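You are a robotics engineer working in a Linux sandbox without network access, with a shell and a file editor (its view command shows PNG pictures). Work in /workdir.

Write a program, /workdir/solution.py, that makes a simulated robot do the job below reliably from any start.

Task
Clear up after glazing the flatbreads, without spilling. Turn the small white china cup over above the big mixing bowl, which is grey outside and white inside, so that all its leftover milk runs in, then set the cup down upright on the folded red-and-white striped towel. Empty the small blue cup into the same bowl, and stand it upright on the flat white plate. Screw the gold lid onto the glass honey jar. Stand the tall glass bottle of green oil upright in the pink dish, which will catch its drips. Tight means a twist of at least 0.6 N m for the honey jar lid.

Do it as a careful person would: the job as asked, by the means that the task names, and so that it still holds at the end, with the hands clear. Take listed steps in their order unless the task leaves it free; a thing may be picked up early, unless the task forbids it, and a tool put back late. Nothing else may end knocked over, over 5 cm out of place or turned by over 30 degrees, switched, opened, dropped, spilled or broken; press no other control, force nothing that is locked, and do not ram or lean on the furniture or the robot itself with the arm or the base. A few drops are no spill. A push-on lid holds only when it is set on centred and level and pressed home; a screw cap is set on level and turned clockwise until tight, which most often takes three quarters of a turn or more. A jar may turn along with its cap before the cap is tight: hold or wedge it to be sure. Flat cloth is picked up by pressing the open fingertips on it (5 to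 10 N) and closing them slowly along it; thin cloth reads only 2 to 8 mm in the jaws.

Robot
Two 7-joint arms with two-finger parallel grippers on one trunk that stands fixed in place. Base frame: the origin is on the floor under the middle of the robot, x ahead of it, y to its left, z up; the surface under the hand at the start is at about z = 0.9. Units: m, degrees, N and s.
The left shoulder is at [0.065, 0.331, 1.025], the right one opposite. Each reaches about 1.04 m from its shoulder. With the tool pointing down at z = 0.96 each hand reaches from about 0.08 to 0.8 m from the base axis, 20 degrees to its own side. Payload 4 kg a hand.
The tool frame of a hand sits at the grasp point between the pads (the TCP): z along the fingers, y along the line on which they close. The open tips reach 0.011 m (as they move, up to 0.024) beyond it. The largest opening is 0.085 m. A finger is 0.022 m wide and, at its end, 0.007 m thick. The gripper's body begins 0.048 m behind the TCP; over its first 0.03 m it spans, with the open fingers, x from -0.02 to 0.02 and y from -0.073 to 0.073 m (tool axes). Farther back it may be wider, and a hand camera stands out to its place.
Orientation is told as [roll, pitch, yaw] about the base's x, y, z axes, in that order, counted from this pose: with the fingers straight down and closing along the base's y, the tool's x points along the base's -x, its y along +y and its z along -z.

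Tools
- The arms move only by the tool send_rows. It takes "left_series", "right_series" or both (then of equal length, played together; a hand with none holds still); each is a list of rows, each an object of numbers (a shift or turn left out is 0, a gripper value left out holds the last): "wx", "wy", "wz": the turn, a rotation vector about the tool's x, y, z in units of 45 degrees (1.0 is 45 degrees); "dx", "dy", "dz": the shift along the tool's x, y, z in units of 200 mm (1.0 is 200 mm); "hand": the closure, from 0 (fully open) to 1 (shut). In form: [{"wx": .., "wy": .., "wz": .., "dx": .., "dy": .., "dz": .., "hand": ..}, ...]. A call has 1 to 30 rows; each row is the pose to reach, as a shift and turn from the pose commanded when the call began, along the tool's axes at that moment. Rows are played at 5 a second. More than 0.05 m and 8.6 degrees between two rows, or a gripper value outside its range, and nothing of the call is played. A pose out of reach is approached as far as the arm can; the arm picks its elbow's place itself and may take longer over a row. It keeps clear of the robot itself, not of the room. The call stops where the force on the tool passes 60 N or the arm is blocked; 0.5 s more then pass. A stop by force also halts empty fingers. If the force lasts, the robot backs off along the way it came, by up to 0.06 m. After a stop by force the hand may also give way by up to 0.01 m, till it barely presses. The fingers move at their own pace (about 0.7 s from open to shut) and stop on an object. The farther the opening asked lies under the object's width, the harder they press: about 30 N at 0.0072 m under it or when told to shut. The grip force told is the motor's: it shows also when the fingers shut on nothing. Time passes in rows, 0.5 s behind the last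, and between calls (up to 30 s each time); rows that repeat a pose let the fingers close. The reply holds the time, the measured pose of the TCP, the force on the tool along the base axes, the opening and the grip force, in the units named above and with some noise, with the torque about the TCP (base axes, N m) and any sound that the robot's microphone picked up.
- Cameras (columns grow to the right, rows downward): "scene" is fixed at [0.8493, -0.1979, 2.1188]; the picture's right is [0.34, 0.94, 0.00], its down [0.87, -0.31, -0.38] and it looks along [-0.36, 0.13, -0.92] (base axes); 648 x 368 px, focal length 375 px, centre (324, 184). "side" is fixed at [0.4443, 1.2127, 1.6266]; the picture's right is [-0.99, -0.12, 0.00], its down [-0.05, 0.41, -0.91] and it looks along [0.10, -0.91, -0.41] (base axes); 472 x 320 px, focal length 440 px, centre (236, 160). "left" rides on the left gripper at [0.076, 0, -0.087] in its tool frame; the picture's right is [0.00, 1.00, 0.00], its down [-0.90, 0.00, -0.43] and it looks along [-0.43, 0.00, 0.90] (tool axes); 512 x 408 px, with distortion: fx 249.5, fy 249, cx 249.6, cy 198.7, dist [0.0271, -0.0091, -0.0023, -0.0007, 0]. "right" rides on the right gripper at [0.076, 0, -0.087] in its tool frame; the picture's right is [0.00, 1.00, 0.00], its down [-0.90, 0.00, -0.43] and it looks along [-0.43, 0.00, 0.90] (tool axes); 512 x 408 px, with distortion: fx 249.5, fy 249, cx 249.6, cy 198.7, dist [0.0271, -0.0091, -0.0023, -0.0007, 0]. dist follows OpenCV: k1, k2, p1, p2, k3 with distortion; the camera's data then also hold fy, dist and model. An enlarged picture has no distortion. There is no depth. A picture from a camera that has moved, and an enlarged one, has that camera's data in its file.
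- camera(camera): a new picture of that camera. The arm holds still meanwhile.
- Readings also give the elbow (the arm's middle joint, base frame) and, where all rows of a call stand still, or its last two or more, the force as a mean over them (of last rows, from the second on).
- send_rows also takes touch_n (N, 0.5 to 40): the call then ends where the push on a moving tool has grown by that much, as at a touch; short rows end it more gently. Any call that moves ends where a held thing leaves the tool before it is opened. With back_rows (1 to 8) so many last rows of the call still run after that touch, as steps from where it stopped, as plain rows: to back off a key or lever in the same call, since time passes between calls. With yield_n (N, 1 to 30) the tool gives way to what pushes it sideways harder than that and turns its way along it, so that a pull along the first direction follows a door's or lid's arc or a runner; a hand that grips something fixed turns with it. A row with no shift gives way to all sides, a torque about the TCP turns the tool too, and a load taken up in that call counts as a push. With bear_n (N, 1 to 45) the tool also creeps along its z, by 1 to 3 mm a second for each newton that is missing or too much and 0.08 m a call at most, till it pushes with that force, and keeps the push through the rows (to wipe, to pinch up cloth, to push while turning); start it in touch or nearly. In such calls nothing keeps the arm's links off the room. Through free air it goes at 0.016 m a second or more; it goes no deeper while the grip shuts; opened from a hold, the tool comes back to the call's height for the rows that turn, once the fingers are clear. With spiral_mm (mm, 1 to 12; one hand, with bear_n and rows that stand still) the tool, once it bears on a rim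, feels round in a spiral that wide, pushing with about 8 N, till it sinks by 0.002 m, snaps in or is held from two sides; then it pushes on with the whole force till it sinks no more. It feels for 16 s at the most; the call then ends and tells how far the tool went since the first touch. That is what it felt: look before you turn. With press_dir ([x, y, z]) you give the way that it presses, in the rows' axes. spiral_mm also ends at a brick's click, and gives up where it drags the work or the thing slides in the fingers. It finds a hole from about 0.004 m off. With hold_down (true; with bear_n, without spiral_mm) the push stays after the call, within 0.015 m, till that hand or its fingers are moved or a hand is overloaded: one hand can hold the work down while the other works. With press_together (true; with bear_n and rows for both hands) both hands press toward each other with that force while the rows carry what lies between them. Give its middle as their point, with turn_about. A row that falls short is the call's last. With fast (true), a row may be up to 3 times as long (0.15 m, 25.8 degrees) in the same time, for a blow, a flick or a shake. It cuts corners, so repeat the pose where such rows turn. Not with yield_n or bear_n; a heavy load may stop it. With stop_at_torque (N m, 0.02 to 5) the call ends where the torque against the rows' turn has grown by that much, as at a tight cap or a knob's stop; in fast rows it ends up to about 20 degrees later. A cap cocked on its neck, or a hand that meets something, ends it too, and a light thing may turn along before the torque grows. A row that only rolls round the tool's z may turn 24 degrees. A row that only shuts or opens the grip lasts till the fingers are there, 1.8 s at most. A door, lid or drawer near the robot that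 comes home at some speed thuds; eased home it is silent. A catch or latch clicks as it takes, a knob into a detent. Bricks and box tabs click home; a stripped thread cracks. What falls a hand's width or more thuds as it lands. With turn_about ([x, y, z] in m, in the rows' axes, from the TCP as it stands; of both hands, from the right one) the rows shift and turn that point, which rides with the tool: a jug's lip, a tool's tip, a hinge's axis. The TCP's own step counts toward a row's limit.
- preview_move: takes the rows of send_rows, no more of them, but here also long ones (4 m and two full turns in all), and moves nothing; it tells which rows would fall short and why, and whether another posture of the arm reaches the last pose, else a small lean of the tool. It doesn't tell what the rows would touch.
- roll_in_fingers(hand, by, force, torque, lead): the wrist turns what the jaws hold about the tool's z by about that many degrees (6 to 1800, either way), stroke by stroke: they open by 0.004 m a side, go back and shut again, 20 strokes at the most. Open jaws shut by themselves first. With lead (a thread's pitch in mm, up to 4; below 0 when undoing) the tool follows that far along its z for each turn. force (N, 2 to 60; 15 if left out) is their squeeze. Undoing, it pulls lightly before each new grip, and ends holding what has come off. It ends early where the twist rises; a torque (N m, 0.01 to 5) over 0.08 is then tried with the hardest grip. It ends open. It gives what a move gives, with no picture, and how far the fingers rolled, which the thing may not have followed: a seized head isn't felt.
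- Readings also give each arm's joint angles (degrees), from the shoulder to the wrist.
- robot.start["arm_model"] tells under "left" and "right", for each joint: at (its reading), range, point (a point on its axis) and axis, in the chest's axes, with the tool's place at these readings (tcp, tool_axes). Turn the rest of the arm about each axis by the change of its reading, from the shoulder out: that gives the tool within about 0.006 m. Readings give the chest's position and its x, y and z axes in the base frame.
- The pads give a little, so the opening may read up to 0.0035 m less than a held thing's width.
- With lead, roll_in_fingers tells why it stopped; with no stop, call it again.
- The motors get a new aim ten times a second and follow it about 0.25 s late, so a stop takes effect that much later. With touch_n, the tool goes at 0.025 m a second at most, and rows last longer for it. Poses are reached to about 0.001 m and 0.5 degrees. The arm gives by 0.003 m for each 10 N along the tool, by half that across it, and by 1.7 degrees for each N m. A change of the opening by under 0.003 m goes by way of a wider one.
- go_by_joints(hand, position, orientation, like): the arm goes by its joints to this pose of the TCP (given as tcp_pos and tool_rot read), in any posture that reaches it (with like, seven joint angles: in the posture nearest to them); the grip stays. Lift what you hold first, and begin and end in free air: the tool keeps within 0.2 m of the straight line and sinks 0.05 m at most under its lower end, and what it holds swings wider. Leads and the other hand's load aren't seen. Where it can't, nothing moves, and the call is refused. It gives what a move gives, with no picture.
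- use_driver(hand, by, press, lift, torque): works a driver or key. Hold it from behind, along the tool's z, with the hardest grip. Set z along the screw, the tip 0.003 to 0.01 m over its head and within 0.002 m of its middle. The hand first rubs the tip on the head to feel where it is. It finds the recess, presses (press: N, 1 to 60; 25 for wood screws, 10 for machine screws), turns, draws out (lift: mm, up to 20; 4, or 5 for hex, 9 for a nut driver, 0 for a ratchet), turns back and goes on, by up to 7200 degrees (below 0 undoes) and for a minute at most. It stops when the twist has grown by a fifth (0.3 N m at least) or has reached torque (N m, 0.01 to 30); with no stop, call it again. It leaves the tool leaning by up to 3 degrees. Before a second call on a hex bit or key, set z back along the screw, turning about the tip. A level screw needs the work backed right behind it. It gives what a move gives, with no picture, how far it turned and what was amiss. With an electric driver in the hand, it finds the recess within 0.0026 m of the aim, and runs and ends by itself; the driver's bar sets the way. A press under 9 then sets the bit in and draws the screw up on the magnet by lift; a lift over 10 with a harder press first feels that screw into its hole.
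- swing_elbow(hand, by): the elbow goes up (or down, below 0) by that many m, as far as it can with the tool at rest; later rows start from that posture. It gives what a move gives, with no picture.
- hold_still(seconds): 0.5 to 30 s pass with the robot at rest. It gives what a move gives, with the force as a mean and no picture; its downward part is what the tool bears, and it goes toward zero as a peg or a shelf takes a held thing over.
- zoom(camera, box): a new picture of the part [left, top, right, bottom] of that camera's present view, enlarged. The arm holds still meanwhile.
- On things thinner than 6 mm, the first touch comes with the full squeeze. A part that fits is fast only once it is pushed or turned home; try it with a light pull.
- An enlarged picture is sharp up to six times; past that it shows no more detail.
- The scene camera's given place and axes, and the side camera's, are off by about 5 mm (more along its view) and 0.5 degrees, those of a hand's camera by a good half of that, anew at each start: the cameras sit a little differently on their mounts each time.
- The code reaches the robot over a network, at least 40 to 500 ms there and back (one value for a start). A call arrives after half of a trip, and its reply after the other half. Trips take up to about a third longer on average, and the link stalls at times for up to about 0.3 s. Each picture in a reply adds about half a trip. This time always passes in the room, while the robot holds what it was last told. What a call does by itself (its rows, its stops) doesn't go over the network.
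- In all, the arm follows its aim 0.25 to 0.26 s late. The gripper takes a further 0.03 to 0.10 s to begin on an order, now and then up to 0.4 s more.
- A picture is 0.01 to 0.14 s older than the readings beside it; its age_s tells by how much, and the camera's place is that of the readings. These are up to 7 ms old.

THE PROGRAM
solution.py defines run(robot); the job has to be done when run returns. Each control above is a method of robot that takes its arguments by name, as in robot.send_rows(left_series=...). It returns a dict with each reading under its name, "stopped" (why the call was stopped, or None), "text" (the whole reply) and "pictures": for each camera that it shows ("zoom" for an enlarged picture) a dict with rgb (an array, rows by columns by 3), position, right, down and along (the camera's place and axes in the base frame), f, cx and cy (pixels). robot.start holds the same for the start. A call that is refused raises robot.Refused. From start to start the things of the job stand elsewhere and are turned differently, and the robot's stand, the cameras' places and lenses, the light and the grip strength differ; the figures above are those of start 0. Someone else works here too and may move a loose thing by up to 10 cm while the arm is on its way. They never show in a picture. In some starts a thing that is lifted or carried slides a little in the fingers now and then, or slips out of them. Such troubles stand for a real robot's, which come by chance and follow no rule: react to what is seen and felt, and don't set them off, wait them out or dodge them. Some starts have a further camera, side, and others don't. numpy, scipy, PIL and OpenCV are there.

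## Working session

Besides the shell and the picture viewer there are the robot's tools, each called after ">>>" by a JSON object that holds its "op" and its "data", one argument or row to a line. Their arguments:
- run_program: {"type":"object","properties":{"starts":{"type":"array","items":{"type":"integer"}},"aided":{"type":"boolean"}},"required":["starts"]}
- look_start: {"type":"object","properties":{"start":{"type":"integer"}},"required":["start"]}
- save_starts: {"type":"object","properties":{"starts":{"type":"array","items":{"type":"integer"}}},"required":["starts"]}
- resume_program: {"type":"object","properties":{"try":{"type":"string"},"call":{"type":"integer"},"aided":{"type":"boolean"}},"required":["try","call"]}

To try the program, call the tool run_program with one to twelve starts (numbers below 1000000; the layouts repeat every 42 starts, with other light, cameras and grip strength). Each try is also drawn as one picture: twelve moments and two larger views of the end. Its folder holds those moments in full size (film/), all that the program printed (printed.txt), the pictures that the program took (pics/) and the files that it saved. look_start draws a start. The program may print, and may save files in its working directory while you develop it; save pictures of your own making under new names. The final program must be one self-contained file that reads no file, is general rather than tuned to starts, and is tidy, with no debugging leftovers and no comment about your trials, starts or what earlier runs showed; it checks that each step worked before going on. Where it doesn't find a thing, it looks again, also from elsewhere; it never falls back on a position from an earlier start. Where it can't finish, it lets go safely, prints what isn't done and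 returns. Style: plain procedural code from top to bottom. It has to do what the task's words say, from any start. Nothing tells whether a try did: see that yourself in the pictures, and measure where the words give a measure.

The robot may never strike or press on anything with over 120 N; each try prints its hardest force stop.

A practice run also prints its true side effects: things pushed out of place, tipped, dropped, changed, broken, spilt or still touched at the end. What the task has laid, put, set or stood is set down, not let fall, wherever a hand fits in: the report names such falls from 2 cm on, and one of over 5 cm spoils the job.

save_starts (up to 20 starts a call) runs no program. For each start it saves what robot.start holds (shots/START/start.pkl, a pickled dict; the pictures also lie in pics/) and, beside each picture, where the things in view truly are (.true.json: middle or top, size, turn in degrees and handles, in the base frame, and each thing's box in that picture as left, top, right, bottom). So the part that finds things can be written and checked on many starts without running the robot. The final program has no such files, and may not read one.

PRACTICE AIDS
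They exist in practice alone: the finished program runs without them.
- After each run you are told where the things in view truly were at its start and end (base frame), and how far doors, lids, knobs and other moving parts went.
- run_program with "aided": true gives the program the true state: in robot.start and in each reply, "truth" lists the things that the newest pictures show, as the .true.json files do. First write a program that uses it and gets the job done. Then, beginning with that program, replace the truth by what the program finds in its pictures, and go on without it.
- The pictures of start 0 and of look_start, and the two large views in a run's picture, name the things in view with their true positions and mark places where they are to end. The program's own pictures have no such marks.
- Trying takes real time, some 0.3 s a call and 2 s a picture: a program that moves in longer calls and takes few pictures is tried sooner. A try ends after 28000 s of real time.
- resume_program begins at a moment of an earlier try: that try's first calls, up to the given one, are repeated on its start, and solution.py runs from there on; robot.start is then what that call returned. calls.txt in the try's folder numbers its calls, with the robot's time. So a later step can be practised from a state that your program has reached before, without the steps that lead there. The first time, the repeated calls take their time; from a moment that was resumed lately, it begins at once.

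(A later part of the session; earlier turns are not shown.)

```bash
cd /workdir; awk '/ENTER lid/{f=1} f' runs/014_start114/log.txt | head -90 | cut -c1-330
```

```text
== ENTER lid right cost 60 [ 0.259 -0.244  0.997 30.     0.     0.   ] [0. 0. 0.]
   look spot lid right 93 err [-0.9 -2.1] score 0.84 off 7
   look fine lid rightZ 95 err [-0.3 -1.7] score 0.96 off 2
!!!! Trying to screw the lid onto the honey jar: the right hand has no clear way with the lid (second sight).
96 t168.4 back_off/set_fingers l 1 p [0.167, 0.5566, 1.3082] r [-0.1, 18.0, -115.2] F [0.0, 0.5, 0.7] T [-0.01, 0.01, 0.02] w 0.0852 q [-62, -15, 2, 72, 1, 105, -1] 
97 t170.0 attempt/back_off r 5 p [0.2576, -0.2449, 1.082] r [0.0, 0.2, -150.0] F [-0.2, -0.2, -0.3] T [-0.05, -0.02, -0.01] w 0.085 q [-61, -28, -47, 110, -20, 90, 48] 
98 t170.8 back_off/set_fingers r 1 p [0.2581, -0.245, 1.0816] r [-0.1, 0.0, -150.1] F [-0.8, -0.1, 0.7] T [0.02, -0.02, 0.01] w 0.085 q [-62, -28, -47, 110, -20, 90, 48] 
99 t174.1 travel/go_to_posture r 0 p [0.1674, -0.5566, 1.3083] r [0.1, 18.1, 114.9] F [-0.6, -0.4, 1.3] T [-0.04, -0.02, -0.03] w 0.085 q [-63, -15, 1, 72, 1, 105, -1] 
   look spot bottle sceneZ 100 err [-7.  12.7] score 0.94 off 14
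   look spot jar sceneZ 101 err [-1.9 16.7] score 0.70 off 15
   look spot lid sceneZ 102 err [-6.3 14.1] score 0.91 off 16
103 t178.8 travel/go_to_posture r 0 p [0.2649, -0.2573, 0.9972] r [0.1, 0.1, -135.0] F [-0.6, 0.2, 1.6] T [-0.03, -0.01, -0.01] w 0.085 q [-44, -14, -48, 123, -12, 67, 46] 
== ENTER lid right cost 61 [ 0.265 -0.258  0.997 45.     0.     0.   ] [0. 0. 0.]
   look spot lid right 104 err [-0.5 -2.1] score 0.87 off 5
   look fine lid rightZ 106 err [ 0.1 -1.4] score 0.97 off 2
107 t183.2 close_jar/set_lid_on r 14 p [0.3899, -0.2345, 0.9971] r [-0.1, -0.1, -25.0] F [-0.2, -0.7, -1.0] T [0.01, 0.01, -0.03] w 0.0801 q [-32, 16, -60, 106, 16, 67, 122] 
   look fine lid rightZ 109 err [-0.2  0.1] score 0.98 off 2
110 t185.2 close_jar/set_lid_on r 4 p [0.3198, -0.2005, 0.9706] r [0.2, -0.3, -55.3] F [0.7, -0.4, 0.6] T [-0.01, -0.02, -0.03] w 0.0801 q [-25, 8, -57, 117, 8, 58, 90] 
111 t187.9 close_jar/set_lid_on r 11 p [0.3203, -0.2009, 0.9211] r [0.1, -0.1, -55.0] F [0.0, -0.3, -0.8] T [0.0, 0.05, -0.05] w 0.0801 q [-19, 14, -54, 123, 15, 49, 82] 
112 t189.0 close_jar/set_lid_on r 0 p [0.3203, -0.2009, 0.9211] r [0.2, -0.1, -55.1] F [1.0, 0.5, 0.5] T [-0.01, 0.02, 0.04] w 0.0801 q [-19, 14, -54, 123, 15, 49, 82] 
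113 t190.7 grip/set_fingers r 1 p [0.3203, -0.2009, 0.9211] r [0.2, -0.1, -55.1] F [0.2, 0.2, 0.0] T [-0.02, 0.0, 0.0] w 0.0588 q [-19, 14, -54, 123, 15, 49, 82] 
114 t193.4 close_jar/set_lid_on r 10 p [0.32, -0.2002, 1.0561] r [0.0, -0.1, -55.0] F [1.6, 0.5, -0.7] T [0.0, 0.0, 0.02] w 0.0588 q [-30, -1, -54, 105, -1, 75, 101] 
115 t197.8 close_jar/set_lid_on r 19 p [0.5384, -0.5063, 1.0784] r [0.1, -0.3, -114.9] F [0.1, 0.2, 0.5] T [0.01, -0.02, -0.01] w 0.0588 q [-37, 31, -31, 63, 16, 90, 74] 
   look spot jar right 116 err [ 1.3 -1. ] score 0.78 off 4
   look fine jar rightZ 118 err [ 0.6 -1.2] score 0.99 off 2
119 t202.1 close_jar/set_lid_on r 13 p [0.5675, -0.4381, 1.0245] r [0.0, -0.3, -114.9] F [0.1, -0.3, -0.2] T [0.02, -0.01, 0.01] w 0.0588 q [-29, 33, -31, 70, 17, 82, 65] 
120 t203.2 close_jar/set_lid_on r 0 p [0.5676, -0.4378, 1.0246] r [0.1, -0.3, -114.8] F [-0.6, -0.3, -0.7] T [0.0, -0.01, -0.01] w 0.0588 q [-29, 33, -31, 70, 17, 82, 65] 
121 t204.0 close_jar/set_lid_on r 1 p [0.5678, -0.4353, 1.0248] r [0.1, -0.3, -114.8] F [-0.1, -1.1, -0.7] T [-0.02, 0.0, 0.03] w 0.0588 q [-28, 33, -31, 70, 17, 82, 64] 
122 t206.3 set_lid_on/lower r 9 p [0.568, -0.4342, 1.0027] r [0.1, -0.2, -114.8] F [-0.3, 0.5, 1.5] T [-0.02, 0.01, -0.03] w 0.0588 q [-28, 34, -30, 73, 17, 78, 64] {'stopped': "stopped in row 9 (right hand): the force on the tool changed by as much as was asked; the commanded pose now lies on the row's line, as far along as the
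123 t207.5 release/set_fingers r 1 p [0.5688, -0.4338, 1.0027] r [0.0, -0.2, -114.8] F [0.2, -0.5, 0.1] T [0.0, 0.0, 0.02] w 0.0803 q [-28, 34, -30, 72, 17, 78, 64] 
124 t208.3 screw/regrip_lid r 1 p [0.5681, -0.4334, 1.0119] r [-0.1, 0.0, -114.8] F [0.4, 0.6, 0.1] T [-0.09, 0.01, 0.04] w 0.0803 q [-28, 34, -31, 71, 17, 80, 64] 
125 t209.1 screw/regrip_lid r 1 p [0.5683, -0.437, 1.0077] r [-0.2, 0.1, -114.9] F [0.3, 0.8, 0.5] T [0.02, -0.02, 0.01] w 0.0803 q [-29, 34, -30, 71, 17, 79, 65] 
126 t210.8 grip/set_fingers r 1 p [0.5681, -0.437, 1.009] r [0.1, -0.1, -114.9] F [-0.2, -0.1, 0.4] T [0.04, -0.03, 0.02] w 0.0588 q [-29, 34, -30, 72, 17, 79, 64] 
127 t216.0 close_jar/screw r 23 p [0.5693, -0.4379, 1.0073] r [-0.4, 0.1, 65.1] F [2.0, -1.8, 11.5] T [-0.11, 0.16, 0.06] w 0.0588 q [-4, 30, 14, 73, -7, 77, -97] 
128 t218.3 close_jar/screw r 8 p [0.5689, -0.4385, 1.0065] r [-0.3, 0.1, 4.9] F [-1.2, -0.8, 14.5] T [-0.11, 0.04, 0.05] w 0.0588 q [4, 32, 28, 73, -15, 78, -152] 
129 t219.9 release/set_fingers r 1 p [0.5688, -0.4385, 1.0066] r [-0.3, 0.1, 4.9] F [0.3, -0.1, 0.0] T [0.01, 0.02, 0.03] w 0.0804 q [4, 32, 28, 73, -15, 78, -152] 
130 t225.1 screw/regrip_lid r 23 p [0.5678, -0.4365, 1.0038] r [-0.6, -0.1, -175.1] F [-0.6, 0.0, 0.5] T [0.02, -0.06, 0.01] w 0.0804 q [-19, 31, -12, 72, 6, 77, 12] 
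131 t226.0 screw/regrip_lid r 1 p [0.5688, -0.4389, 1.0087] r [0.0, 0.1, -175.0] F [1.0, -0.6, -0.5] T [0.04, 0.06, 0.0] w 0.0804 q [-20, 31, -13, 72, 7, 78, 12] 
132 t227.7 grip/set_fingers r 1 p [0.5688, -0.4385, 1.0086] r [0.1, -0.4, -175.0] F [0.3, -0.3, 0.0] T [0.0, -0.04, 0.02] w 0.0586 q [-19, 32, -13, 71, 7, 78, 12] 
133 t229.1 close_jar/screw r 4 p [0.5692, -0.4397, 1.0085] r [0.2, 0.1, 155.1] F [-1.5, -0.8, 12.5] T [0.04, 0.21, 0.06] w 0.0586 q [-16, 31, -6, 72, 3, 77, -15] 
134 t232.8 go_to_posture/go_to_posture l 0 p [0.6082, 0.357, 1.3793] r [8.1, 60.1, 161.4] F [0.2, 0.7, 0.6] T [-0.01, 0.0, 0.0] w 0.0852 q [-10, 6, 19, 68, -52, 71, 53] 
135 t236.6 go_to_posture/go_to_posture l 0 p [0.7251, -0.0735, 1.4372] r [-98.2, 68.2, 36.1] F [0.9, -0.5, 0.3] T [0.03, -0.02, 0.02] w 0.0852 q [18, 24, -6, 64, -90, 23, 113] 
136 t238.9 travel/go_to_posture l 0 p [0.5583, -0.3408, 1.003] r [-0.2, 80.1, 96.0] F [-0.7, -0.5, 0.3] T [-0.05, 0.01, 0.0] w 0.0852 q [43, 57, 9, 73, -117, 55, 132] 
== ENTER jar left cost 20 [  0.559  -0.34    1.003 -84.     80.      0.   ] [0. 0. 0.]
137 t239.7 hold_jar/set_fingers l 1 p [0.5584, -0.3405, 1.003] r [-0.2, 80.1, 96.0] F [0.1, 0.0, -0.9] T [0.02, 0.0, 0.01] w 0.0852 q [43, 57, 9, 73, -117, 55, 132] 
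138 t245.3 close_jar/hold_jar l 25 p [0.5676, -0.434, 0.9473] r [-0.3, 80.0, 95.9] F [0.7, 0.0, -0.2] T [-0.01, -0.02, -0.01] w 0.0852 q [47, 70, 8, 52, -117, 46, 125] 
139 t247.0 grip/set_fingers l 1 p [0.5674, -0.4337, 0.9473] r [0.0, 80.1, 95.9] F [-2.8, 1.6, 0.1] T [0.27, -0.09, 0.04] w 0.0695 q [47, 70, 8, 52, -117, 47, 125] 
140 t248.7 tighten/screw r 29 p [0.5708, -0.4403, 1.0079] r [0.2, 0.6, 143.1] F [1.1, -0.1, 1.4] T [0.0, 0.02, -0.09] w 0.0586 q [-14, 31, -3, 72, 2, 77, -26] {'stopped': 'stopped in row 4 (right hand): the torque grew by the amount asked; the commanded pose is now the measured one', 'stopped in row 4 (right hand)': 'the torque 
141 t249.5 close_jar/tighten r 1 p [0.5701, -0.4405, 1.0081] r [0.2, 0.6, 141.2] F [-0.3, 0.7, 1.0] T [0.04, -0.05, 0.59] w 0.0586 q [-13, 30, -2, 72, 2, 77, -28] 
142 t250.6 close_jar/tighten r 0 p [0.57, -0.4406, 1.0081] r [0.3, 0.5, 141.2] F [-0.9, 0.8, 0.4] T [-0.06, -0.01, 0.54] w 0.0586 q [-13, 31, -2, 72, 2, 77, -28] 
143 t251.6 close_jar/tighten r 1 p [0.57, -0.4405, 1.0081] r [0.5, 0.6, 140.0] F [-2.6, -0.3, 0.1] T [-0.17, 0.25, 0.73] w 0.0586 q [-13, 31, -2, 72, 2, 77, -29] 
144 t252.7 close_jar/tighten r 0 p [0.57, -0.4405, 1.008] r [0.6, 0.6, 139.9] F [-3.1, 0.1, -0.2] T [-0.23, 0.24, 0.69] w 0.0586 q [-13, 31, -2, 72, 2, 77, -29] 
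145 t253.5 close_jar/tighten r 1 p [0.5703, -0.4407, 1.0081] r [0.6, 0.4, 139.1] F [-4.1, 1.2, -0.3] T [-0.27, 0.18, 0.71] w 0.0586 q [-13, 31, -2, 72, 2, 77, -30] 
146 t254.6 close_jar/tighten r 0 p [0.5703, -0.4406, 1.008] r [0.5, 0.4, 139.1] F [-3.3, 1.0, 1.1] T [-0.22, 0.14, 0.71] w 0.0586 q [-13, 31, -2, 72, 2, 77, -30] 
147 t255.4 close_jar/tighten r 1 p [0.5702, -0.4405, 1.008] r [0.3, 0.5, 138.5] F [-2.5, 1.3, -0.2] T [-0.09, 0.09, 0.73] w 0.0586 q [-13, 31, -2, 72, 1, 77, -30] 
148 t256.5 close_jar/tighten r 0 p [0.5702, -0.4405, 1.008] r [0.2, 0.5, 138.4] F [-2.5, 1.2, 0.1] T [-0.05, 0.11, 0.72] w 0.0586 q [-13, 31, -2, 72, 1, 77, -30] 
149 t257.3 close_jar/tighten r 1 p [0.5702, -0.4403, 1.008] r [0.2, 0.5, 137.3] F [-2.7, 0.3, 0.4] T [-0.08, 0.02, 0.78] w 0.0586 q [-13, 31, -1, 72, 1, 77, -31] 
150 t258.4 close_jar/tighten r 0 p [0.5703, -0.4403, 1.008] r [0.3, 0.6, 137.3] F [-3.4, 0.8, 0.7] T [-0.1, 0.13, 0.77] w 0.0586 q [-13, 31, -1, 72, 1, 77, -31] 
151 t267.1 tighten/screw r 29 p [0.5592, -0.4416, 1.0] r [0.9, 1.7, 23.7] F [-28.3, 1.4, 10.3] T [0.08, 0.47, 0.13] w 0.0 q [2, 32, 26, 74, -13, 79, -133] 
!!!! Trying to screw the lid onto the honey jar: the jar has slipped out.
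152 t268.3 put_down/lower l 7 p [0.5946, -0.4215, 0.9469] r [3.1, 80.4, 101.2] F [0.4, -0.2, -1.0] T [-0.09, 0.02, -0.02] w 0.0679 q [45, 71, 8, 51, -117, 46, 124] {'stopped': "stopped in row 3 (left hand): the force on the tool changed by as much as was asked; the commanded pose now lies on the row's line, as far along as the t
153 t269.3 release/set_fingers l 1 p [0.5938, -0.4221, 0.9462] r [3.1, 80.4, 101.1] F [0.8, 0.0, 1.1] T [0.01, -0.04, -0.01] w 0.0852 q [45, 71, 8, 51, -117, 46, 124] {'stopped': 'stopped in row 1 (right hand): the held thing left the tool; the commanded pose is now the measured one', 'stopped in row 1 (right hand)': 'the held t
154 t270.8 attempt/back_off l 5 p [0.5819, -0.339, 0.9617] r [2.8, 80.4, 100.9] F [0.5, -0.3, 0.0] T [0.02, 0.01, -0.03] w 0.0852 q [41, 62, 7, 71, -120, 54, 135] 
155 t271.6 back_off/set_fingers l 1 p [0.5822, -0.3392, 0.9612] r [3.0, 80.4, 101.0] F [0.3, 0.7, -0.7] T [0.0, 0.0, -0.01] w 0.0852 q [41, 62, 7, 70, -120, 54, 135] 
156 t273.2 release/set_fingers r 1 p [0.5594, -0.4416, 0.9997] r [1.0, 2.0, 23.6] F [0.2, 0.2, -0.7] T [0.0, 0.04, 0.0] w 0.0853 q [2, 32, 26, 73, -13, 80, -133] 
157 t274.8 attempt/back_off r 5 p [0.5627, -0.442, 1.0854] r [0.4, 1.9, 23.6] F [0.2, -0.2, -0.2] T [-0.02, 0.02, 0.0] w 0.0853 q [2, 31, 27, 60, -12, 94, -135] 
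158 t275.6 back_off/set_fingers r 1 p [0.5624, -0.4418, 1.085] r [0.5, 2.0, 23.6] F [-0.8, -0.2, -0.6] T [0.0, 0.05, 0.01] w 0.0853 q [2, 31, 27, 60, -12, 94, -135] 
159 t278.9 travel/go_to_posture l 0 p [0.4694, -0.1731, 1.367] r [-10.8, 82.8, 60.6] F [-0.4, 0.0, -0.2] T [-0.01, 0.02, -0.03] w 0.0852 q [24, 34, 4, 50, -85, 88, 85] 
160 t281.9 go_to_posture/go_to_posture l 0 p [0.5182, 0.2905, 1.3172] r [21.9, 37.8, 157.3] F [-0.6, 0.1, 0.1] T [0.02, -0.01, 0.02] w 0.0852 q [-20, 10, 2, 61, -42, 96, 43] 
161 t285.0 go_to_posture/go_to_posture l 0 p [0.1665, 0.5567, 1.3077] r [0.1, 17.8, -114.7] F [-0.5, 0.2, 0.5] T [-0.02, 0.02, 0.0] w 0.0852 q [-61, -15, 2, 72, 1, 105, -2] 
162 t292.6 travel/go_to_posture r 0 p [0.1676, -0.5563, 1.3078] r [-0.2, 18.2, 114.8] F [0.7, 0.1, 0.0] T [0.0, -0.02, 0.0] w 0.0853 q [-62, -15, 2, 72, 1, 105, -1] 
   MOVED jar [0.568, -0.435, 0.948] -> [0.596, -0.424, 0.948] tilt 0
   look spot bottle sceneZ 163 err [-6.7 12.7] score 0.94 off 14
   look spot jar sceneZ 164 err [-0.9 18.8] score 0.41 off 41
   look spot jar scene 165 err [-0.7 19.4] score 0.36 off 328
   look spot jar sceneZ 166 err [-1.3 19.6] score 0.37 off 19
   look spot jar scene 165 err [ 32.8 318.2] score 0.00 off 328
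   look spot jar sceneZ 167 err [  8.3 316.2] score -0.00 off 320
   look spot jar scene 165 err [44.3 47.7] score 0.03 off 328
   look spot jar sceneZ 168 err [25.3 44.4] score 0.17 off 65
   look spot jar sceneZ 169 err [-266.9  283.4] score 0.00 off 393
   look spot jar sceneZ 170 err [-261.1  573.4] score 0.00 off 636
   look spot jar sceneZ 171 err [-274.    14.9] score 0.00 off 252
   look spot jar sceneZ 172 err [-234.   852.5] score 0.00 off 902
   look spot jar sceneZ 173 err [-274.7 -260.3] score 0.00 off 360
   look spot jar sceneZ 174 err [  4.3 300.5] score 0.00 off 304
   look spot jar sceneZ 175 err [  4.  577.5] score 0.00 off 585
   look spot jar sceneZ 176 err [-1.1 19.2] score 0.38 off 37
   look spot jar sceneZ 177 err [  2.5 860.7] score 0.00 off 867
   look spot jar sceneZ 178 err [   6.7 -265. ] score -0.00 off 260
```

```bash
cd /workdir; for r in runs/014_*; do echo $r; grep "set_lid_on/lower\|regrip\|screw\|tighten" $r/log.txt | grep -v "^!!" | awk '{print}' | sed -e 's/ q \[.*\] {.*asked.*/ STOP/' -e 's/ q \[.*//' | cut -c1-190; done | head -170
```

```text
runs/014_start101
134 t208.5 set_lid_on/lower r 9 p [0.4219, -0.6737, 1.0168] r [0.0, 0.0, -160.1] F [0.8, -0.1, 1.5] T [-0.03, -0.01, 0.01] w 0.0584 STOP
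136 t215.5 close_jar/screw r 23 p [0.4212, -0.6737, 1.007] r [0.4, -0.1, -20.2] F [-1.6, 0.7, 12.7] T [0.07, 0.0, 0.04] w 0.0584
138 t222.3 screw/regrip_lid r 23 p [0.4217, -0.6729, 1.0048] r [0.0, -0.6, 160.2] F [0.1, 0.2, -0.8] T [-0.01, -0.01, 0.07] w 0.0804
139 t223.1 screw/regrip_lid r 1 p [0.4209, -0.6743, 1.0089] r [-0.1, -0.5, 160.0] F [-0.1, -0.3, 0.4] T [-0.01, 0.0, 0.0] w 0.0804
141 t227.8 close_jar/screw r 12 p [0.4214, -0.6758, 1.0084] r [-0.3, -0.1, 70.3] F [-0.3, -1.3, 12.2] T [0.09, 0.08, 0.1] w 0.0585
150 t253.3 tighten/screw r 26 p [0.3714, -0.5331, 1.0088] r [0.0, -0.6, 83.9] F [0.4, -0.6, -2.5] T [0.13, 0.08, -0.12] w 0.0585 STOP
151 t254.1 close_jar/tighten r 1 p [0.3712, -0.5332, 1.0089] r [0.0, -0.5, 82.5] F [-0.2, -1.0, -5.8] T [-0.06, 0.07, 0.55] w 0.0585
152 t255.2 close_jar/tighten r 0 p [0.3714, -0.5332, 1.0088] r [0.0, -0.5, 82.1] F [-0.4, -0.6, -4.6] T [-0.01, 0.0, 0.61] w 0.0585
153 t256.0 close_jar/tighten r 1 p [0.3714, -0.5332, 1.009] r [0.0, -0.5, 80.6] F [0.0, -1.1, -5.2] T [0.01, 0.1, 0.59] w 0.0585
154 t257.1 close_jar/tighten r 0 p [0.3714, -0.5332, 1.0089] r [0.0, -0.5, 80.3] F [-0.7, -0.5, -4.3] T [0.02, 0.07, 0.7] w 0.0585
155 t257.9 close_jar/tighten r 1 p [0.3717, -0.5327, 1.0089] r [0.1, -0.4, 79.6] F [-2.1, -1.5, -4.0] T [-0.04, 0.01, 0.73] w 0.0585
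156 t259.0 close_jar/tighten r 0 p [0.3716, -0.5326, 1.009] r [0.2, -0.4, 79.6] F [-1.3, -2.1, -4.0] T [-0.07, 0.07, 0.72] w 0.0585
157 t259.8 close_jar/tighten r 1 p [0.3721, -0.5329, 1.009] r [0.1, -0.4, 78.6] F [-2.0, -1.3, -2.4] T [0.05, 0.16, 0.81] w 0.0588
158 t260.9 close_jar/tighten r 0 p [0.3721, -0.5329, 1.009] r [0.0, -0.4, 78.5] F [-2.6, -1.6, -3.5] T [0.04, 0.15, 0.81] w 0.0588
runs/014_start106
109 t216.5 set_lid_on/lower r 9 p [0.4923, -0.4854, 1.0174] r [0.0, 0.0, -24.8] F [0.8, -0.8, 1.3] T [-0.02, 0.04, 0.04] w 0.0586 STOP
111 t223.9 close_jar/screw r 23 p [0.4925, -0.4861, 1.0078] r [-0.1, 0.3, 114.8] F [0.1, -2.0, 11.9] T [-0.08, 0.12, 0.04] w 0.0586
112 t227.2 close_jar/screw r 12 p [0.4927, -0.4849, 1.0072] r [0.2, 0.2, 25.0] F [0.9, 1.4, 10.7] T [-0.06, -0.08, 0.08] w 0.0586
119 t249.7 tighten/screw r 8 p [0.4908, -0.4842, 1.0067] r [-0.1, 0.2, 13.3] F [-0.2, -0.9, -0.4] T [0.04, 0.01, -0.08] w 0.0586 STOP
120 t250.7 close_jar/tighten r 1 p [0.4904, -0.4816, 1.0069] r [0.0, 0.3, 12.0] F [-3.6, 1.7, -0.7] T [-0.04, -0.04, 0.66] w 0.0586
121 t252.0 close_jar/tighten r 0 p [0.4904, -0.4816, 1.007] r [0.0, 0.3, 12.0] F [-2.6, 0.9, 0.5] T [-0.02, 0.0, 0.66] w 0.0586
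122 t253.1 close_jar/tighten r 1 p [0.4903, -0.4815, 1.007] r [0.1, 0.3, 10.9] F [-3.0, 1.5, 0.0] T [-0.02, -0.05, 0.73] w 0.0586
123 t254.4 close_jar/tighten r 0 p [0.4904, -0.4817, 1.0071] r [0.1, 0.4, 10.8] F [-3.8, 2.0, 1.0] T [-0.08, -0.03, 0.64] w 0.0586
124 t255.5 close_jar/tighten r 1 p [0.4904, -0.4814, 1.0071] r [0.1, 0.4, 9.9] F [-2.7, 0.8, 1.5] T [-0.06, -0.03, 0.75] w 0.0586
125 t256.8 close_jar/tighten r 0 p [0.4904, -0.4814, 1.0072] r [0.1, 0.4, 9.9] F [-3.6, 1.7, 0.4] T [-0.08, -0.01, 0.68] w 0.0586
126 t257.9 close_jar/tighten r 1 p [0.4905, -0.4812, 1.0071] r [0.0, 0.5, 8.8] F [-3.4, 2.0, 1.3] T [-0.05, -0.02, 0.71] w 0.0586
127 t259.2 close_jar/tighten r 0 p [0.4905, -0.4812, 1.0072] r [0.0, 0.5, 8.8] F [-3.2, 1.8, 2.8] T [-0.06, 0.01, 0.7] w 0.0586
128 t260.3 close_jar/tighten r 1 p [0.4901, -0.4815, 1.0072] r [0.1, 0.3, 8.0] F [-3.7, 2.4, 2.9] T [-0.04, 0.12, 0.81] w 0.0586
129 t261.6 close_jar/tighten r 0 p [0.4901, -0.4815, 1.0072] r [0.2, 0.2, 8.0] F [-2.8, 3.0, 2.4] T [0.01, 0.15, 0.71] w 0.0586
131 t269.1 screw/regrip_lid r 23 p [0.4919, -0.4844, 1.0126] r [0.3, 0.0, -173.5] F [0.5, 0.3, 0.2] T [-0.01, 0.04, 0.01] w 0.0805
132 t270.2 screw/regrip_lid r 1 p [0.4904, -0.4834, 1.0078] r [-0.2, 0.1, -173.6] F [-0.7, 0.0, -0.6] T [0.03, 0.03, -0.02] w 0.0805
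134 t273.3 tighten/screw r 29 p [0.4905, -0.4834, 1.0079] r [0.2, 0.3, -175.7] F [2.3, -1.6, -0.3] T [-0.06, -0.03, -0.45] w 0.0583 STOP
135 t274.4 close_jar/tighten r 1 p [0.4897, -0.4805, 1.008] r [-0.2, 0.0, -176.9] F [-2.6, 2.1, 0.2] T [-0.09, -0.04, 0.45] w 0.0583
136 t275.7 close_jar/tighten r 0 p [0.4897, -0.4804, 1.008] r [-0.2, 0.0, -176.9] F [-3.4, 1.5, 0.8] T [-0.04, 0.02, 0.52] w 0.0583
137 t276.7 close_jar/tighten r 1 p [0.4889, -0.4795, 1.008] r [-0.4, -0.1, -177.9] F [-3.8, 3.6, 1.5] T [0.03, -0.01, 0.7] w 0.0583
138 t278.1 close_jar/tighten r 0 p [0.4888, -0.4794, 1.008] r [-0.4, -0.1, -177.9] F [-3.6, 3.3, 0.8] T [0.06, 0.02, 0.71] w 0.0583
139 t279.1 close_jar/tighten r 1 p [0.4883, -0.4788, 1.008] r [-0.4, -0.1, -178.8] F [-3.8, 3.7, 1.0] T [0.19, -0.03, 0.73] w 0.0583
140 t280.4 close_jar/tighten r 0 p [0.4882, -0.4788, 1.008] r [-0.5, -0.2, -178.9] F [-3.6, 4.0, 0.7] T [0.18, -0.07, 0.71] w 0.0583
141 t281.4 close_jar/tighten r 1 p [0.4881, -0.4785, 1.008] r [-0.4, -0.2, -179.6] F [-4.0, 5.6, 1.3] T [0.17, 0.04, 0.89] w 0.0583
142 t282.8 close_jar/tighten r 0 p [0.4881, -0.4785, 1.008] r [-0.5, -0.2, -179.7] F [-4.7, 4.4, 1.8] T [0.21, -0.05, 0.77] w 0.0583
143 t283.8 close_jar/tighten r 1 p [0.4881, -0.4781, 1.0078] r [-0.5, -0.2, 179.8] F [-4.4, 4.3, 1.5] T [0.19, -0.06, 0.95] w 0.0583
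144 t285.1 close_jar/tighten r 0 p [0.4882, -0.4781, 1.0078] r [-0.6, -0.2, 179.7] F [-5.1, 4.6, 0.4] T [0.22, -0.05, 0.84] w 0.0583
runs/014_start111
109 t200.7 set_lid_on/lower r 9 p [0.4061, -0.7823, 1.0165] r [0.1, 0.0, -144.7] F [-0.5, -0.5, 1.5] T [-0.01, 0.01, 0.0] w 0.0592 STOP
111 t208.0 close_jar/screw r 23 p [0.4055, -0.7835, 1.0072] r [-0.1, -0.6, -4.7] F [-0.9, -1.8, 12.2] T [0.11, 0.08, 0.03] w 0.0592
112 t210.0 close_jar/screw r 6 p [0.4052, -0.7834, 1.0068] r [0.0, -0.6, -44.7] F [-0.7, -0.5, 10.8] T [-0.02, -0.11, 0.03] w 0.0592
114 t216.9 screw/regrip_lid r 23 p [0.4044, -0.7825, 1.0054] r [0.2, -0.9, 135.2] F [-0.4, 0.5, -0.5] T [0.02, -0.02, 0.01] w 0.0802
115 t217.8 screw/regrip_lid r 1 p [0.4061, -0.7833, 1.0089] r [0.2, -0.9, 135.0] F [-0.4, 0.5, 0.3] T [-0.02, 0.01, 0.02] w 0.0802
117 t221.8 close_jar/screw r 7 p [0.4052, -0.7845, 1.0082] r [0.0, -0.5, 85.0] F [-1.1, -2.5, 10.4] T [0.0, 0.13, 0.09] w 0.0592
126 t250.1 tighten/screw r 29 p [0.3329, -0.545, 1.0085] r [-0.1, -0.7, 97.8] F [0.9, -0.2, -4.9] T [-0.03, 0.01, -0.18] w 0.0587 STOP
127 t251.0 close_jar/tighten r 1 p [0.333, -0.5449, 1.0084] r [-0.2, -0.7, 96.5] F [-0.1, 0.0, -4.5] T [-0.01, 0.01, 0.53] w 0.0587
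128 t252.3 close_jar/tighten r 0 p [0.3329, -0.545, 1.0084] r [-0.2, -0.7, 96.5] F [-1.7, -0.4, -3.1] T [-0.04, -0.06, 0.54] w 0.0587
129 t253.2 close_jar/tighten r 1 p [0.3328, -0.5449, 1.0084] r [-0.3, -0.7, 95.0] F [0.1, -1.3, -3.3] T [-0.05, -0.01, 0.69] w 0.0587
130 t254.5 close_jar/tighten r 0 p [0.3328, -0.545, 1.0084] r [-0.3, -0.7, 95.0] F [0.2, -0.7, -2.7] T [-0.03, -0.03, 0.68] w 0.0587
131 t255.4 close_jar/tighten r 1 p [0.3328, -0.5449, 1.0084] r [-0.3, -0.7, 94.3] F [-0.9, -0.3, -3.6] T [-0.03, -0.04, 0.76] w 0.0587
132 t256.6 close_jar/tighten r 0 p [0.3328, -0.5449, 1.0084] r [-0.3, -0.7, 94.3] F [0.0, -0.7, -3.5] T [-0.04, -0.01, 0.74] w 0.0587
133 t257.5 close_jar/tighten r 1 p [0.3325, -0.5449, 1.0085] r [-0.2, -0.7, 93.1] F [-1.2, -1.1, -5.2] T [-0.04, -0.01, 0.79] w 0.0587
134 t258.8 close_jar/tighten r 0 p [0.3327, -0.5449, 1.0087] r [-0.2, -0.7, 93.1] F [-1.3, -0.5, -5.9] T [0.0, -0.06, 0.78] w 0.0587
135 t259.7 close_jar/tighten r 1 p [0.3327, -0.5449, 1.0088] r [-0.2, -0.7, 92.5] F [-0.8, -0.8, -6.1] T [0.05, 0.06, 0.75] w 0.0587
136 t260.9 close_jar/tighten r 0 p [0.3327, -0.5449, 1.0088] r [-0.2, -0.7, 92.4] F [-0.7, 0.2, -6.2] T [-0.06, -0.01, 0.82] w 0.0587
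runs/014_start114
122 t206.3 set_lid_on/lower r 9 p [0.568, -0.4342, 1.0027] r [0.1, -0.2, -114.8] F [-0.3, 0.5, 1.5] T [-0.02, 0.01, -0.03] w 0.0588 STOP
124 t208.3 screw/regrip_lid r 1 p [0.5681, -0.4334, 1.0119] r [-0.1, 0.0, -114.8] F [0.4, 0.6, 0.1] T [-0.09, 0.01, 0.04] w 0.0803
125 t209.1 screw/regrip_lid r 1 p [0.5683, -0.437, 1.0077] r [-0.2, 0.1, -114.9] F [0.3, 0.8, 0.5] T [0.02, -0.02, 0.01] w 0.0803
127 t216.0 close_jar/screw r 23 p [0.5693, -0.4379, 1.0073] r [-0.4, 0.1, 65.1] F [2.0, -1.8, 11.5] T [-0.11, 0.16, 0.06] w 0.0588
128 t218.3 close_jar/screw r 8 p [0.5689, -0.4385, 1.0065] r [-0.3, 0.1, 4.9] F [-1.2, -0.8, 14.5] T [-0.11, 0.04, 0.05] w 0.0588
130 t225.1 screw/regrip_lid r 23 p [0.5678, -0.4365, 1.0038] r [-0.6, -0.1, -175.1] F [-0.6, 0.0, 0.5] T [0.02, -0.06, 0.01] w 0.0804
131 t226.0 screw/regrip_lid r 1 p [0.5688, -0.4389, 1.0087] r [0.0, 0.1, -175.0] F [1.0, -0.6, -0.5] T [0.04, 0.06, 0.0] w 0.0804
133 t229.1 close_jar/screw r 4 p [0.5692, -0.4397, 1.0085] r [0.2, 0.1, 155.1] F [-1.5, -0.8, 12.5] T [0.04, 0.21, 0.06] w 0.0586
140 t248.7 tighten/screw r 29 p [0.5708, -0.4403, 1.0079] r [0.2, 0.6, 143.1] F [1.1, -0.1, 1.4] T [0.0, 0.02, -0.09] w 0.0586 STOP
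141 t249.5 close_jar/tighten r 1 p [0.5701, -0.4405, 1.0081] r [0.2, 0.6, 141.2] F [-0.3, 0.7, 1.0] T [0.04, -0.05, 0.59] w 0.0586
142 t250.6 close_jar/tighten r 0 p [0.57, -0.4406, 1.0081] r [0.3, 0.5, 141.2] F [-0.9, 0.8, 0.4] T [-0.06, -0.01, 0.54] w 0.0586
143 t251.6 close_jar/tighten r 1 p [0.57, -0.4405, 1.0081] r [0.5, 0.6, 140.0] F [-2.6, -0.3, 0.1] T [-0.17, 0.25, 0.73] w 0.0586
144 t252.7 close_jar/tighten r 0 p [0.57, -0.4405, 1.008] r [0.6, 0.6, 139.9] F [-3.1, 0.1, -0.2] T [-0.23, 0.24, 0.69] w 0.0586
145 t253.5 close_jar/tighten r 1 p [0.5703, -0.4407, 1.0081] r [0.6, 0.4, 139.1] F [-4.1, 1.2, -0.3] T [-0.27, 0.18, 0.71] w 0.0586
146 t254.6 close_jar/tighten r 0 p [0.5703, -0.4406, 1.008] r [0.5, 0.4, 139.1] F [-3.3, 1.0, 1.1] T [-0.22, 0.14, 0.71] w 0.0586
147 t255.4 close_jar/tighten r 1 p [0.5702, -0.4405, 1.008] r [0.3, 0.5, 138.5] F [-2.5, 1.3, -0.2] T [-0.09, 0.09, 0.73] w 0.0586
148 t256.5 close_jar/tighten r 0 p [0.5702, -0.4405, 1.008] r [0.2, 0.5, 138.4] F [-2.5, 1.2, 0.1] T [-0.05, 0.11, 0.72] w 0.0586
149 t257.3 close_jar/tighten r 1 p [0.5702, -0.4403, 1.008] r [0.2, 0.5, 137.3] F [-2.7, 0.3, 0.4] T [-0.08, 0.02, 0.78] w 0.0586
150 t258.4 close_jar/tighten r 0 p [0.5703, -0.4403, 1.008] r [0.3, 0.6, 137.3] F [-3.4, 0.8, 0.7] T [-0.1, 0.13, 0.77] w 0.0586
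151 t267.1 tighten/screw r 29 p [0.5592, -0.4416, 1.0] r [0.9, 1.7, 23.7] F [-28.3, 1.4, 10.3] T [0.08, 0.47, 0.13] w 0.0
runs/014_start117
111 t207.0 set_lid_on/lower r 9 p [0.3559, -0.4942, 1.0178] r [-0.1, -0.1, -165.1] F [-1.5, 0.1, 0.6] T [-0.03, 0.04, 0.0] w 0.059 STOP
113 t213.2 close_jar/screw r 18 p [0.3567, -0.4949, 1.0082] r [0.3, 0.1, 15.0] F [-1.8, 1.7, 10.7] T [0.13, 0.14, 0.08] w 0.059
115 t219.9 screw/regrip_lid r 23 p [0.3561, -0.4941, 1.0074] r [0.0, 0.1, -165.0] F [-1.0, -0.2, -0.2] T [-0.02, 0.02, 0.0] w 0.0807
116 t220.8 screw/regrip_lid r 1 p [0.3566, -0.4953, 1.0086] r [0.0, 0.2, -164.9] F [-0.2, -0.2, -0.2] T [-0.02, 0.01, -0.04] w 0.0807
118 t226.6 close_jar/screw r 17 p [0.3574, -0.4958, 1.0074] r [-0.2, 0.3, 65.3] F [-0.9, -0.6, 11.6] T [-0.07, 0.09, 0.04] w 0.0589
126 t248.3 tighten/screw r 16 p [0.3569, -0.4953, 1.0072] r [-0.1, 0.4, 53.3] F [0.6, -1.6, 1.4] T [-0.02, 0.28, -0.15] w 0.0589 STOP
127 t249.1 close_jar/tighten r 1 p [0.3568, -0.4944, 1.0075] r [0.0, 0.4, 51.9] F [-1.4, 2.3, 0.7] T [0.04, -0.13, 0.41] w 0.0589
128 t250.3 close_jar/tighten r 0 p [0.3569, -0.4945, 1.0075] r [0.1, 0.4, 51.9] F [-2.8, 2.5, 1.2] T [0.11, 0.01, 0.47] w 0.0589
129 t251.2 close_jar/tighten r 1 p [0.3566, -0.4943, 1.0074] r [0.1, 0.3, 50.5] F [-1.7, 2.2, 0.7] T [0.04, 0.14, 0.71] w 0.0589
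130 t252.4 close_jar/tighten r 0 p [0.3566, -0.4943, 1.0074] r [0.2, 0.3, 50.4] F [-2.4, 2.0, 0.4] T [0.1, 0.13, 0.67] w 0.0589
131 t253.2 close_jar/tighten r 1 p [0.3564, -0.4942, 1.0073] r [0.2, 0.1, 49.5] F [-2.7, 1.2, 1.0] T [0.04, 0.06, 0.72] w 0.0589
132 t254.4 close_jar/tighten r 0 p [0.3564, -0.4942, 1.0073] r [0.3, 0.1, 49.4] F [-2.2, 1.7, 0.3] T [0.08, 0.11, 0.71] w 0.0589
133 t255.4 close_jar/tighten r 1 p [0.3565, -0.4942, 1.0072] r [0.3, 0.1, 48.8] F [-2.4, 0.9, 1.0] T [-0.01, 0.05, 0.71] w 0.0589
134 t256.5 close_jar/tighten r 0 p [0.3564, -0.4942, 1.0072] r [0.4, 0.1, 48.8] F [-2.5, 1.8, 0.9] T [-0.03, 0.05, 0.72] w 0.0589
135 t257.4 close_jar/tighten r 1 p [0.3563, -0.4941, 1.0071] r [0.2, 0.4, 47.8] F [-2.4, 0.8, 1.1] T [0.13, 0.21, 0.79] w 0.0589
136 t258.5 close_jar/tighten r 0 p [0.3564, -0.4941, 1.0071] r [0.2, 0.4, 47.7] F [-2.7, 1.2, 1.5] T [-0.04, 0.01, 0.73] w 0.0589
137 t262.6 tighten/screw r 11 p [0.3572, -0.4941, 1.0037] r [-0.1, 0.3, 7.8] F [-3.9, 3.2, 11.9] T [0.11, 0.08, 0.84] w 0.0583
139 t270.0 screw/regrip_lid r 23 p [0.3568, -0.4958, 1.0083] r [-0.2, 0.3, -173.7] F [-0.2, -0.3, 0.0] T [-0.01, 0.0, -0.02] w 0.0804
140 t270.8 screw/regrip_lid r 1 p [0.3575, -0.494, 1.0082] r [-0.2, 0.3, -173.9] F [-0.3, -1.9, 0.0] T [0.04, 0.0, 0.0] w 0.0799
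142 t273.7 tighten/screw r 29 p [0.3567, -0.4935, 1.0086] r [0.2, 0.2, -175.5] F [-0.6, -0.7, -0.1] T [0.0, 0.01, 0.01] w 0.0588 STOP
143 t274.5 close_jar/tighten r 1 p [0.3564, -0.4922, 1.0086] r [0.1, 0.1, -176.9] F [-3.1, 0.9, -0.1] T [0.01, -0.08, 0.64] w 0.0588
144 t275.8 close_jar/tighten r 0 p [0.3564, -0.4923, 1.0086] r [0.1, 0.1, -176.9] F [-2.0, 0.8, 0.7] T [0.04, 0.0, 0.71] w 0.0588
145 t276.6 close_jar/tighten r 1 p [0.3563, -0.4922, 1.0087] r [0.0, -0.1, -177.5] F [-2.9, 3.0, -2.5] T [0.02, -0.05, 0.92] w 0.0588
146 t277.8 close_jar/tighten r 0 p [0.3563, -0.4922, 1.0087] r [-0.1, -0.1, -177.5] F [-3.0, 2.7, -1.2] T [0.01, 0.04, 0.98] w 0.0588
runs/014_start124
106 t185.1 set_lid_on/lower r 9 p [0.428, -0.551, 1.0096] r [0.2, 0.0, -129.7] F [0.4, -0.6, 0.3] T [0.03, -0.04, -0.02] w 0.0593 STOP
107 t190.3 close_jar/screw r 23 p [0.429, -0.5521, 1.008] r [0.1, 0.1, 50.2] F [-0.2, -0.9, 12.0] T [0.2, 0.28, 0.03] w 0.0593
108 t192.5 close_jar/screw r 8 p [0.4286, -0.5527, 1.0075] r [0.4, -0.1, -10.0] F [-0.9, -2.1, 10.0] T [0.18, 0.11, 0.02] w 0.0593
110 t199.3 screw/regrip_lid r 23 p [0.428, -0.5509, 1.0059] r [0.4, -0.5, 170.1] F [0.0, -0.1, 0.2] T [0.0, -0.05, 0.02] w 0.0799
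111 t200.1 screw/regrip_lid r 1 p [0.4289, -0.5533, 1.0085] r [0.0, -0.2, 170.0] F [0.6, 0.5, 0.2] T [-0.01, -0.01, 0.0] w 0.0799
113 t203.2 close_jar/screw r 4 p [0.4298, -0.5543, 1.008] r [0.1, -0.1, 140.2] F [0.9, -0.3, 11.9] T [-0.04, 0.04, 0.08] w 0.0589
120 t222.7 tighten/screw r 29 p [0.4292, -0.5541, 1.0078] r [0.1, -0.1, 127.9] F [-0.7, 1.7, -0.4] T [0.06, 0.08, -0.3] w 0.0589 STOP
121 t223.4 close_jar/tighten r 1 p [0.4295, -0.5541, 1.0078] r [0.1, -0.1, 126.4] F [0.6, -0.2, 0.1] T [-0.08, 0.0, 0.41] w 0.0589
122 t224.5 close_jar/tighten r 0 p [0.4294, -0.5541, 1.0077] r [0.1, -0.1, 126.4] F [-0.9, -0.5, 0.6] T [0.01, -0.02, 0.38] w 0.0589
123 t225.3 close_jar/tighten r 1 p [0.4294, -0.5545, 1.0078] r [0.2, -0.2, 124.8] F [-2.2, 0.8, -0.8] T [0.01, 0.05, 0.68] w 0.0589
124 t226.4 close_jar/tighten r 0 p [0.4295, -0.5546, 1.0078] r [0.2, -0.2, 124.8] F [-3.4, 0.3, 0.6] T [0.03, 0.05, 0.65] w 0.0589
125 t227.2 close_jar/tighten r 1 p [0.4293, -0.5546, 1.0077] r [0.1, -0.1, 123.8] F [-2.1, 1.1, 2.8] T [0.0, 0.02, 0.73] w 0.0589
126 t228.2 close_jar/tighten r 0 p [0.4293, -0.5545, 1.0078] r [0.0, -0.1, 123.7] F [-2.2, -0.7, 2.3] T [0.03, -0.07, 0.72] w 0.0589
127 t229.0 close_jar/tighten r 1 p [0.4291, -0.5545, 1.0077] r [-0.1, -0.1, 123.0] F [-1.5, 0.2, 2.4] T [0.03, -0.01, 0.78] w 0.0589
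128 t230.1 close_jar/tighten r 0 p [0.4291, -0.5545, 1.0077] r [-0.1, -0.1, 122.9] F [-0.7, 0.0, 1.9] T [0.01, 0.01, 0.73] w 0.0589
129 t230.9 close_jar/tighten r 1 p [0.4291, -0.5545, 1.0077] r [-0.1, -0.1, 121.8] F [-1.7, -0.4, 3.1] T [0.05, 0.03, 0.84] w 0.0589
130 t231.9 close_jar/tighten r 0 p [0.429, -0.5545, 1.0077] r [-0.1, -0.1, 121.8] F [-0.9, 0.1, 3.5] T [0.02, 0.04, 0.77] w 0.0589
131 t234.8 tighten/screw r 29 p [0.4283, -0.5562, 1.0067] r [0.0, 0.3, 97.6] F [-1.1, -0.2, 1.1] T [0.05, 0.03, -0.06] w 0.0589 STOP
132 t235.6 close_jar/tighten r 1 p [0.4288, -0.556, 1.0067] r [0.0, 0.3, 96.0] F [-0.6, -0.7, -0.5] T [0.05, 0.05, 0.55] w 0.0589
133 t236.6 close_jar/tighten r 0 p [0.4286, -0.5562, 1.0067] r [0.1, 0.3, 96.0] F [-0.2, -1.5, 0.9] T [0.09, 0.03, 0.67] w 0.0589
134 t237.4 close_jar/tighten r 1 p [0.4285, -0.5561, 1.0067] r [0.1, 0.3, 95.4] F [0.0, -1.9, -0.7] T [0.09, 0.06, 0.92] w 0.0589
135 t238.5 close_jar/tighten r 0 p [0.4284, -0.5563, 1.0067] r [0.1, 0.3, 95.5] F [-1.7, -1.6, 0.0] T [0.11, 0.06, 1.0] w 0.0582
runs/014_start84
111 t235.2 set_lid_on/lower r 9 p [0.4182, -0.5481, 1.0103] r [-0.1, 0.0, -160.2] F [0.8, -0.8, -0.3] T [0.0, 0.0, 0.01] w 0.0597 STOP
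112 t240.7 close_jar/screw r 23 p [0.4203, -0.5486, 1.0084] r [-0.5, -0.2, 20.2] F [0.7, -1.9, 13.3] T [0.18, 0.2, 0.04] w 0.0597
114 t248.1 screw/regrip_lid r 23 p [0.4194, -0.5478, 1.0069] r [-0.4, -0.5, -160.0] F [-0.8, 0.2, -0.2] T [0.01, 0.02, 0.01] w 0.0804
115 t249.2 screw/regrip_lid r 1 p [0.42, -0.5481, 1.0086] r [0.1, -0.6, -160.0] F [0.7, 0.7, -0.2] T [0.01, -0.04, 0.01] w 0.0804
117 t254.6 close_jar/screw r 12 p [0.4209, -0.549, 1.0081] r [-0.1, -0.3, 110.3] F [0.8, -0.7, 11.4] T [-0.09, 0.16, 0.05] w 0.0594
123 t275.1 tighten/screw r 28 p [0.4205, -0.5495, 1.0073] r [-0.2, -0.2, 98.2] F [-0.4, 0.6, 0.1] T [-0.08, -0.02, -0.16] w 0.0594 STOP
124 t276.1 close_jar/tighten r 1 p [0.4204, -0.5496, 1.0073] r [-0.3, -0.2, 96.6] F [0.1, -1.8, -0.2] T [-0.04, -0.07, 0.59] w 0.0594
125 t277.5 close_jar/tighten r 0 p [0.4204, -0.5496, 1.0073] r [-0.3, -0.2, 96.5] F [-0.1, -1.4, 0.0] T [0.0, -0.06, 0.63] w 0.0594
126 t278.6 close_jar/tighten r 1 p [0.4206, -0.5497, 1.0073] r [-0.2, -0.2, 95.4] F [-1.8, -1.5, 1.0] T [-0.02, -0.02, 0.72] w 0.0594
127 t280.0 close_jar/tighten r 0 p [0.4205, -0.5497, 1.0073] r [-0.3, -0.2, 95.3] F [-1.1, -1.1, -0.2] T [0.01, -0.04, 0.66] w 0.0594
128 t281.1 close_jar/tighten r 1 p [0.4204, -0.5497, 1.0072] r [-0.3, -0.2, 94.5] F [-0.6, -1.2, 3.0] T [0.0, 0.04, 0.68] w 0.0594
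129 t282.4 close_jar/tighten r 0 p [0.4204, -0.5498, 1.0072] r [-0.2, -0.2, 94.4] F [-1.1, -1.2, 3.6] T [-0.01, 0.07, 0.7] w 0.0594
130 t283.5 close_jar/tighten r 1 p [0.42, -0.5498, 1.0072] r [-0.1, -0.2, 93.5] F [-1.5, -0.7, 0.2] T [-0.02, 0.01, 0.74] w 0.0594
131 t284.9 close_jar/tighten r 0 p [0.4201, -0.5498, 1.0072] r [0.0, -0.2, 93.5] F [-1.2, -0.9, -0.1] T [0.0, 0.0, 0.73] w 0.0594
132 t286.0 close_jar/tighten r 1 p [0.4206, -0.5495, 1.0071] r [0.1, -0.1, 92.7] F [-1.6, -1.5, -0.1] T [0.0, 0.04, 0.83] w 0.0594
133 t287.4 close_jar/tighten r 0 p [0.4205, -0.5496, 1.0071] r [0.1, -0.2, 92.6] F [-1.6, -2.4, 0.5] T [0.0, 0.1, 0.75] w 0.0594
134 t294.2 tighten/screw r 23 p [0.4221, -0.5479, 0.9975] r [0.0, -0.5, 3.0] F [-0.8, 1.7, 10.0] T [0.05, 0.09, 0.9] w 0.0579
136 t301.6 screw/regrip_lid r 23 p [0.4216, -0.5481, 1.008] r [0.1, -0.6, -178.8] F [0.6, -0.1, 0.2] T [0.01, 0.02, -0.02] w 0.0803
137 t302.7 screw/regrip_lid r 1 p [0.4214, -0.5479, 1.0079] r [0.1, -0.6, -179.0] F [0.4, -0.2, -0.4] T [-0.01, 0.02, 0.02] w 0.0803
139 t306.0 tighten/screw r 29 p [0.4215, -0.5475, 1.0081] r [0.0, -0.6, 179.6] F [-0.1, 1.1, 0.1] T [-0.04, -0.07, -0.03] w 0.0587 STOP
140 t307.1 close_jar/tighten r 1 p [0.4219, -0.5472, 1.0081] r [0.0, -0.6, 178.1] F [-0.7, -1.2, -0.2] T [-0.09, -0.02, 0.61] w 0.0587
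141 t308.4 close_jar/tighten r 0 p [0.4217, -0.5475, 1.0081] r [0.1, -0.6, 178.0] F [-1.3, -1.1, 0.4] T [-0.01, -0.03, 0.65] w 0.0587
142 t309.6 close_jar/tighten r 1 p [0.4216, -0.5475, 1.0081] r [0.0, -0.6, 177.4] F [-0.3, -0.5, 0.2] T [0.04, 0.03, 0.95] w 0.0587
143 t310.9 close_jar/tighten r 0 p [0.4216, -0.5475, 1.0081] r [0.0, -0.6, 177.4] F [-1.3, -1.4, 0.6] T [0.0, 0.0, 0.98] w 0.0587
runs/014_start87
112 t238.6 set_lid_on/lower r 9 p [0.2816, -0.3576, 1.0092] r [0.3, 0.1, 25.2] F [0.8, 0.3, 0.2] T [0.04, 0.0, -0.01] w 0.0594 STOP
113 t244.2 close_jar/screw r 23 p [0.2827, -0.3577, 1.0071] r [0.6, 0.3, -154.9] F [0.3, -0.3, 10.8] T [0.03, 0.1, 0.06] w 0.0594
114 t247.5 close_jar/screw r 12 p [0.282, -0.3579, 1.0062] r [0.1, 0.4, 115.3] F [-0.8, -1.9, 12.3] T [-0.05, 0.13, 0.1] w 0.0594
121 t270.6 tighten/screw r 23 p [0.2817, -0.3579, 1.0047] r [0.0, 0.3, 103.1] F [-0.1, 0.0, 1.2] T [0.04, 0.01, -0.29] w 0.0594 STOP
122 t271.9 close_jar/tighten r 1 p [0.2814, -0.3576, 1.0046] r [-0.1, 0.4, 101.1] F [-1.2, -1.1, -0.3] T [0.09, 0.0, 0.7] w 0.0594
123 t273.3 close_jar/tighten r 0 p [0.2817, -0.3574, 1.0046] r [-0.1, 0.4, 100.4] F [-0.6, -1.1, -0.6] T [-0.14, -0.03, 0.7] w 0.0594
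124 t274.4 close_jar/tighten r 1 p [0.2814, -0.3574, 1.0046] r [-0.1, 0.5, 99.6] F [-0.3, -0.2, -1.0] T [-0.08, -0.03, 0.75] w 0.0594
125 t275.8 close_jar/tighten r 0 p [0.2814, -0.3574, 1.0046] r [-0.1, 0.5, 99.5] F [-1.0, -0.3, 0.0] T [0.1, -0.03, 0.73] w 0.0594
126 t276.9 close_jar/tighten r 1 p [0.2817, -0.3573, 1.0047] r [-0.1, 0.5, 98.8] F [-2.7, -1.1, 0.9] T [-0.11, -0.03, 0.76] w 0.0594
127 t278.3 close_jar/tighten r 0 p [0.2816, -0.3573, 1.0046] r [-0.2, 0.6, 98.7] F [-1.9, -0.8, 2.9] T [0.08, -0.03, 0.77] w 0.0594
128 t279.4 close_jar/tighten r 1 p [0.2812, -0.3574, 1.0047] r [-0.2, 0.3, 97.7] F [-1.6, -0.5, -1.1] T [-0.05, -0.05, 0.82] w 0.0594
129 t280.8 close_jar/tighten r 0 p [0.2813, -0.3575, 1.0047] r [-0.2, 0.3, 97.6] F [-1.2, -0.7, -0.3] T [-0.03, -0.1, 0.79] w 0.0594
130 t281.9 close_jar/tighten r 1 p [0.2818, -0.3575, 1.0048] r [-0.1, 0.3, 96.6] F [-2.5, 2.0, 0.4] T [-0.03, -0.01, 0.75] w 0.0594
131 t283.3 close_jar/tighten r 0 p [0.2819, -0.3578, 1.0048] r [-0.1, 0.3, 96.3] F [-2.9, 1.4, 0.0] T [-0.01, -0.01, 0.55] w 0.0594
```

```bash
cd /workdir; sed -n 120,135p runs/014_start114/calls.txt | cut -c1-400; ls runs/014_start114 runs/014_start114/pics | head -30
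```

```text
120 203.2 s hold_still
121 204.0 s send_rows
122 206.3 s send_rows
123 207.5 s send_rows
124 208.3 s send_rows
125 209.1 s send_rows
126 210.8 s send_rows
127 216.0 s send_rows
128 218.3 s send_rows
129 219.9 s send_rows
130 225.1 s send_rows
131 226.0 s send_rows
132 227.7 s send_rows
133 229.1 s send_rows
134 232.8 s go_by_joints
135 236.6 s go_by_joints
runs/014_start114:
calls.txt
film
film.png
log.txt
looks.jsonl
pics
printed.txt
solution.py

runs/014_start114/pics:
000_left.json
000_left.png
000_right.json
000_right.png
000_scene.json
000_scene.png
000_side.json
000_side.png
006_scene.json
006_scene.png
007_scene.json
007_scene.png
008_zoom.json
008_zoom.png
009_scene.json
009_scene.png
010_zoom.json
010_zoom.png
011_scene.json
```

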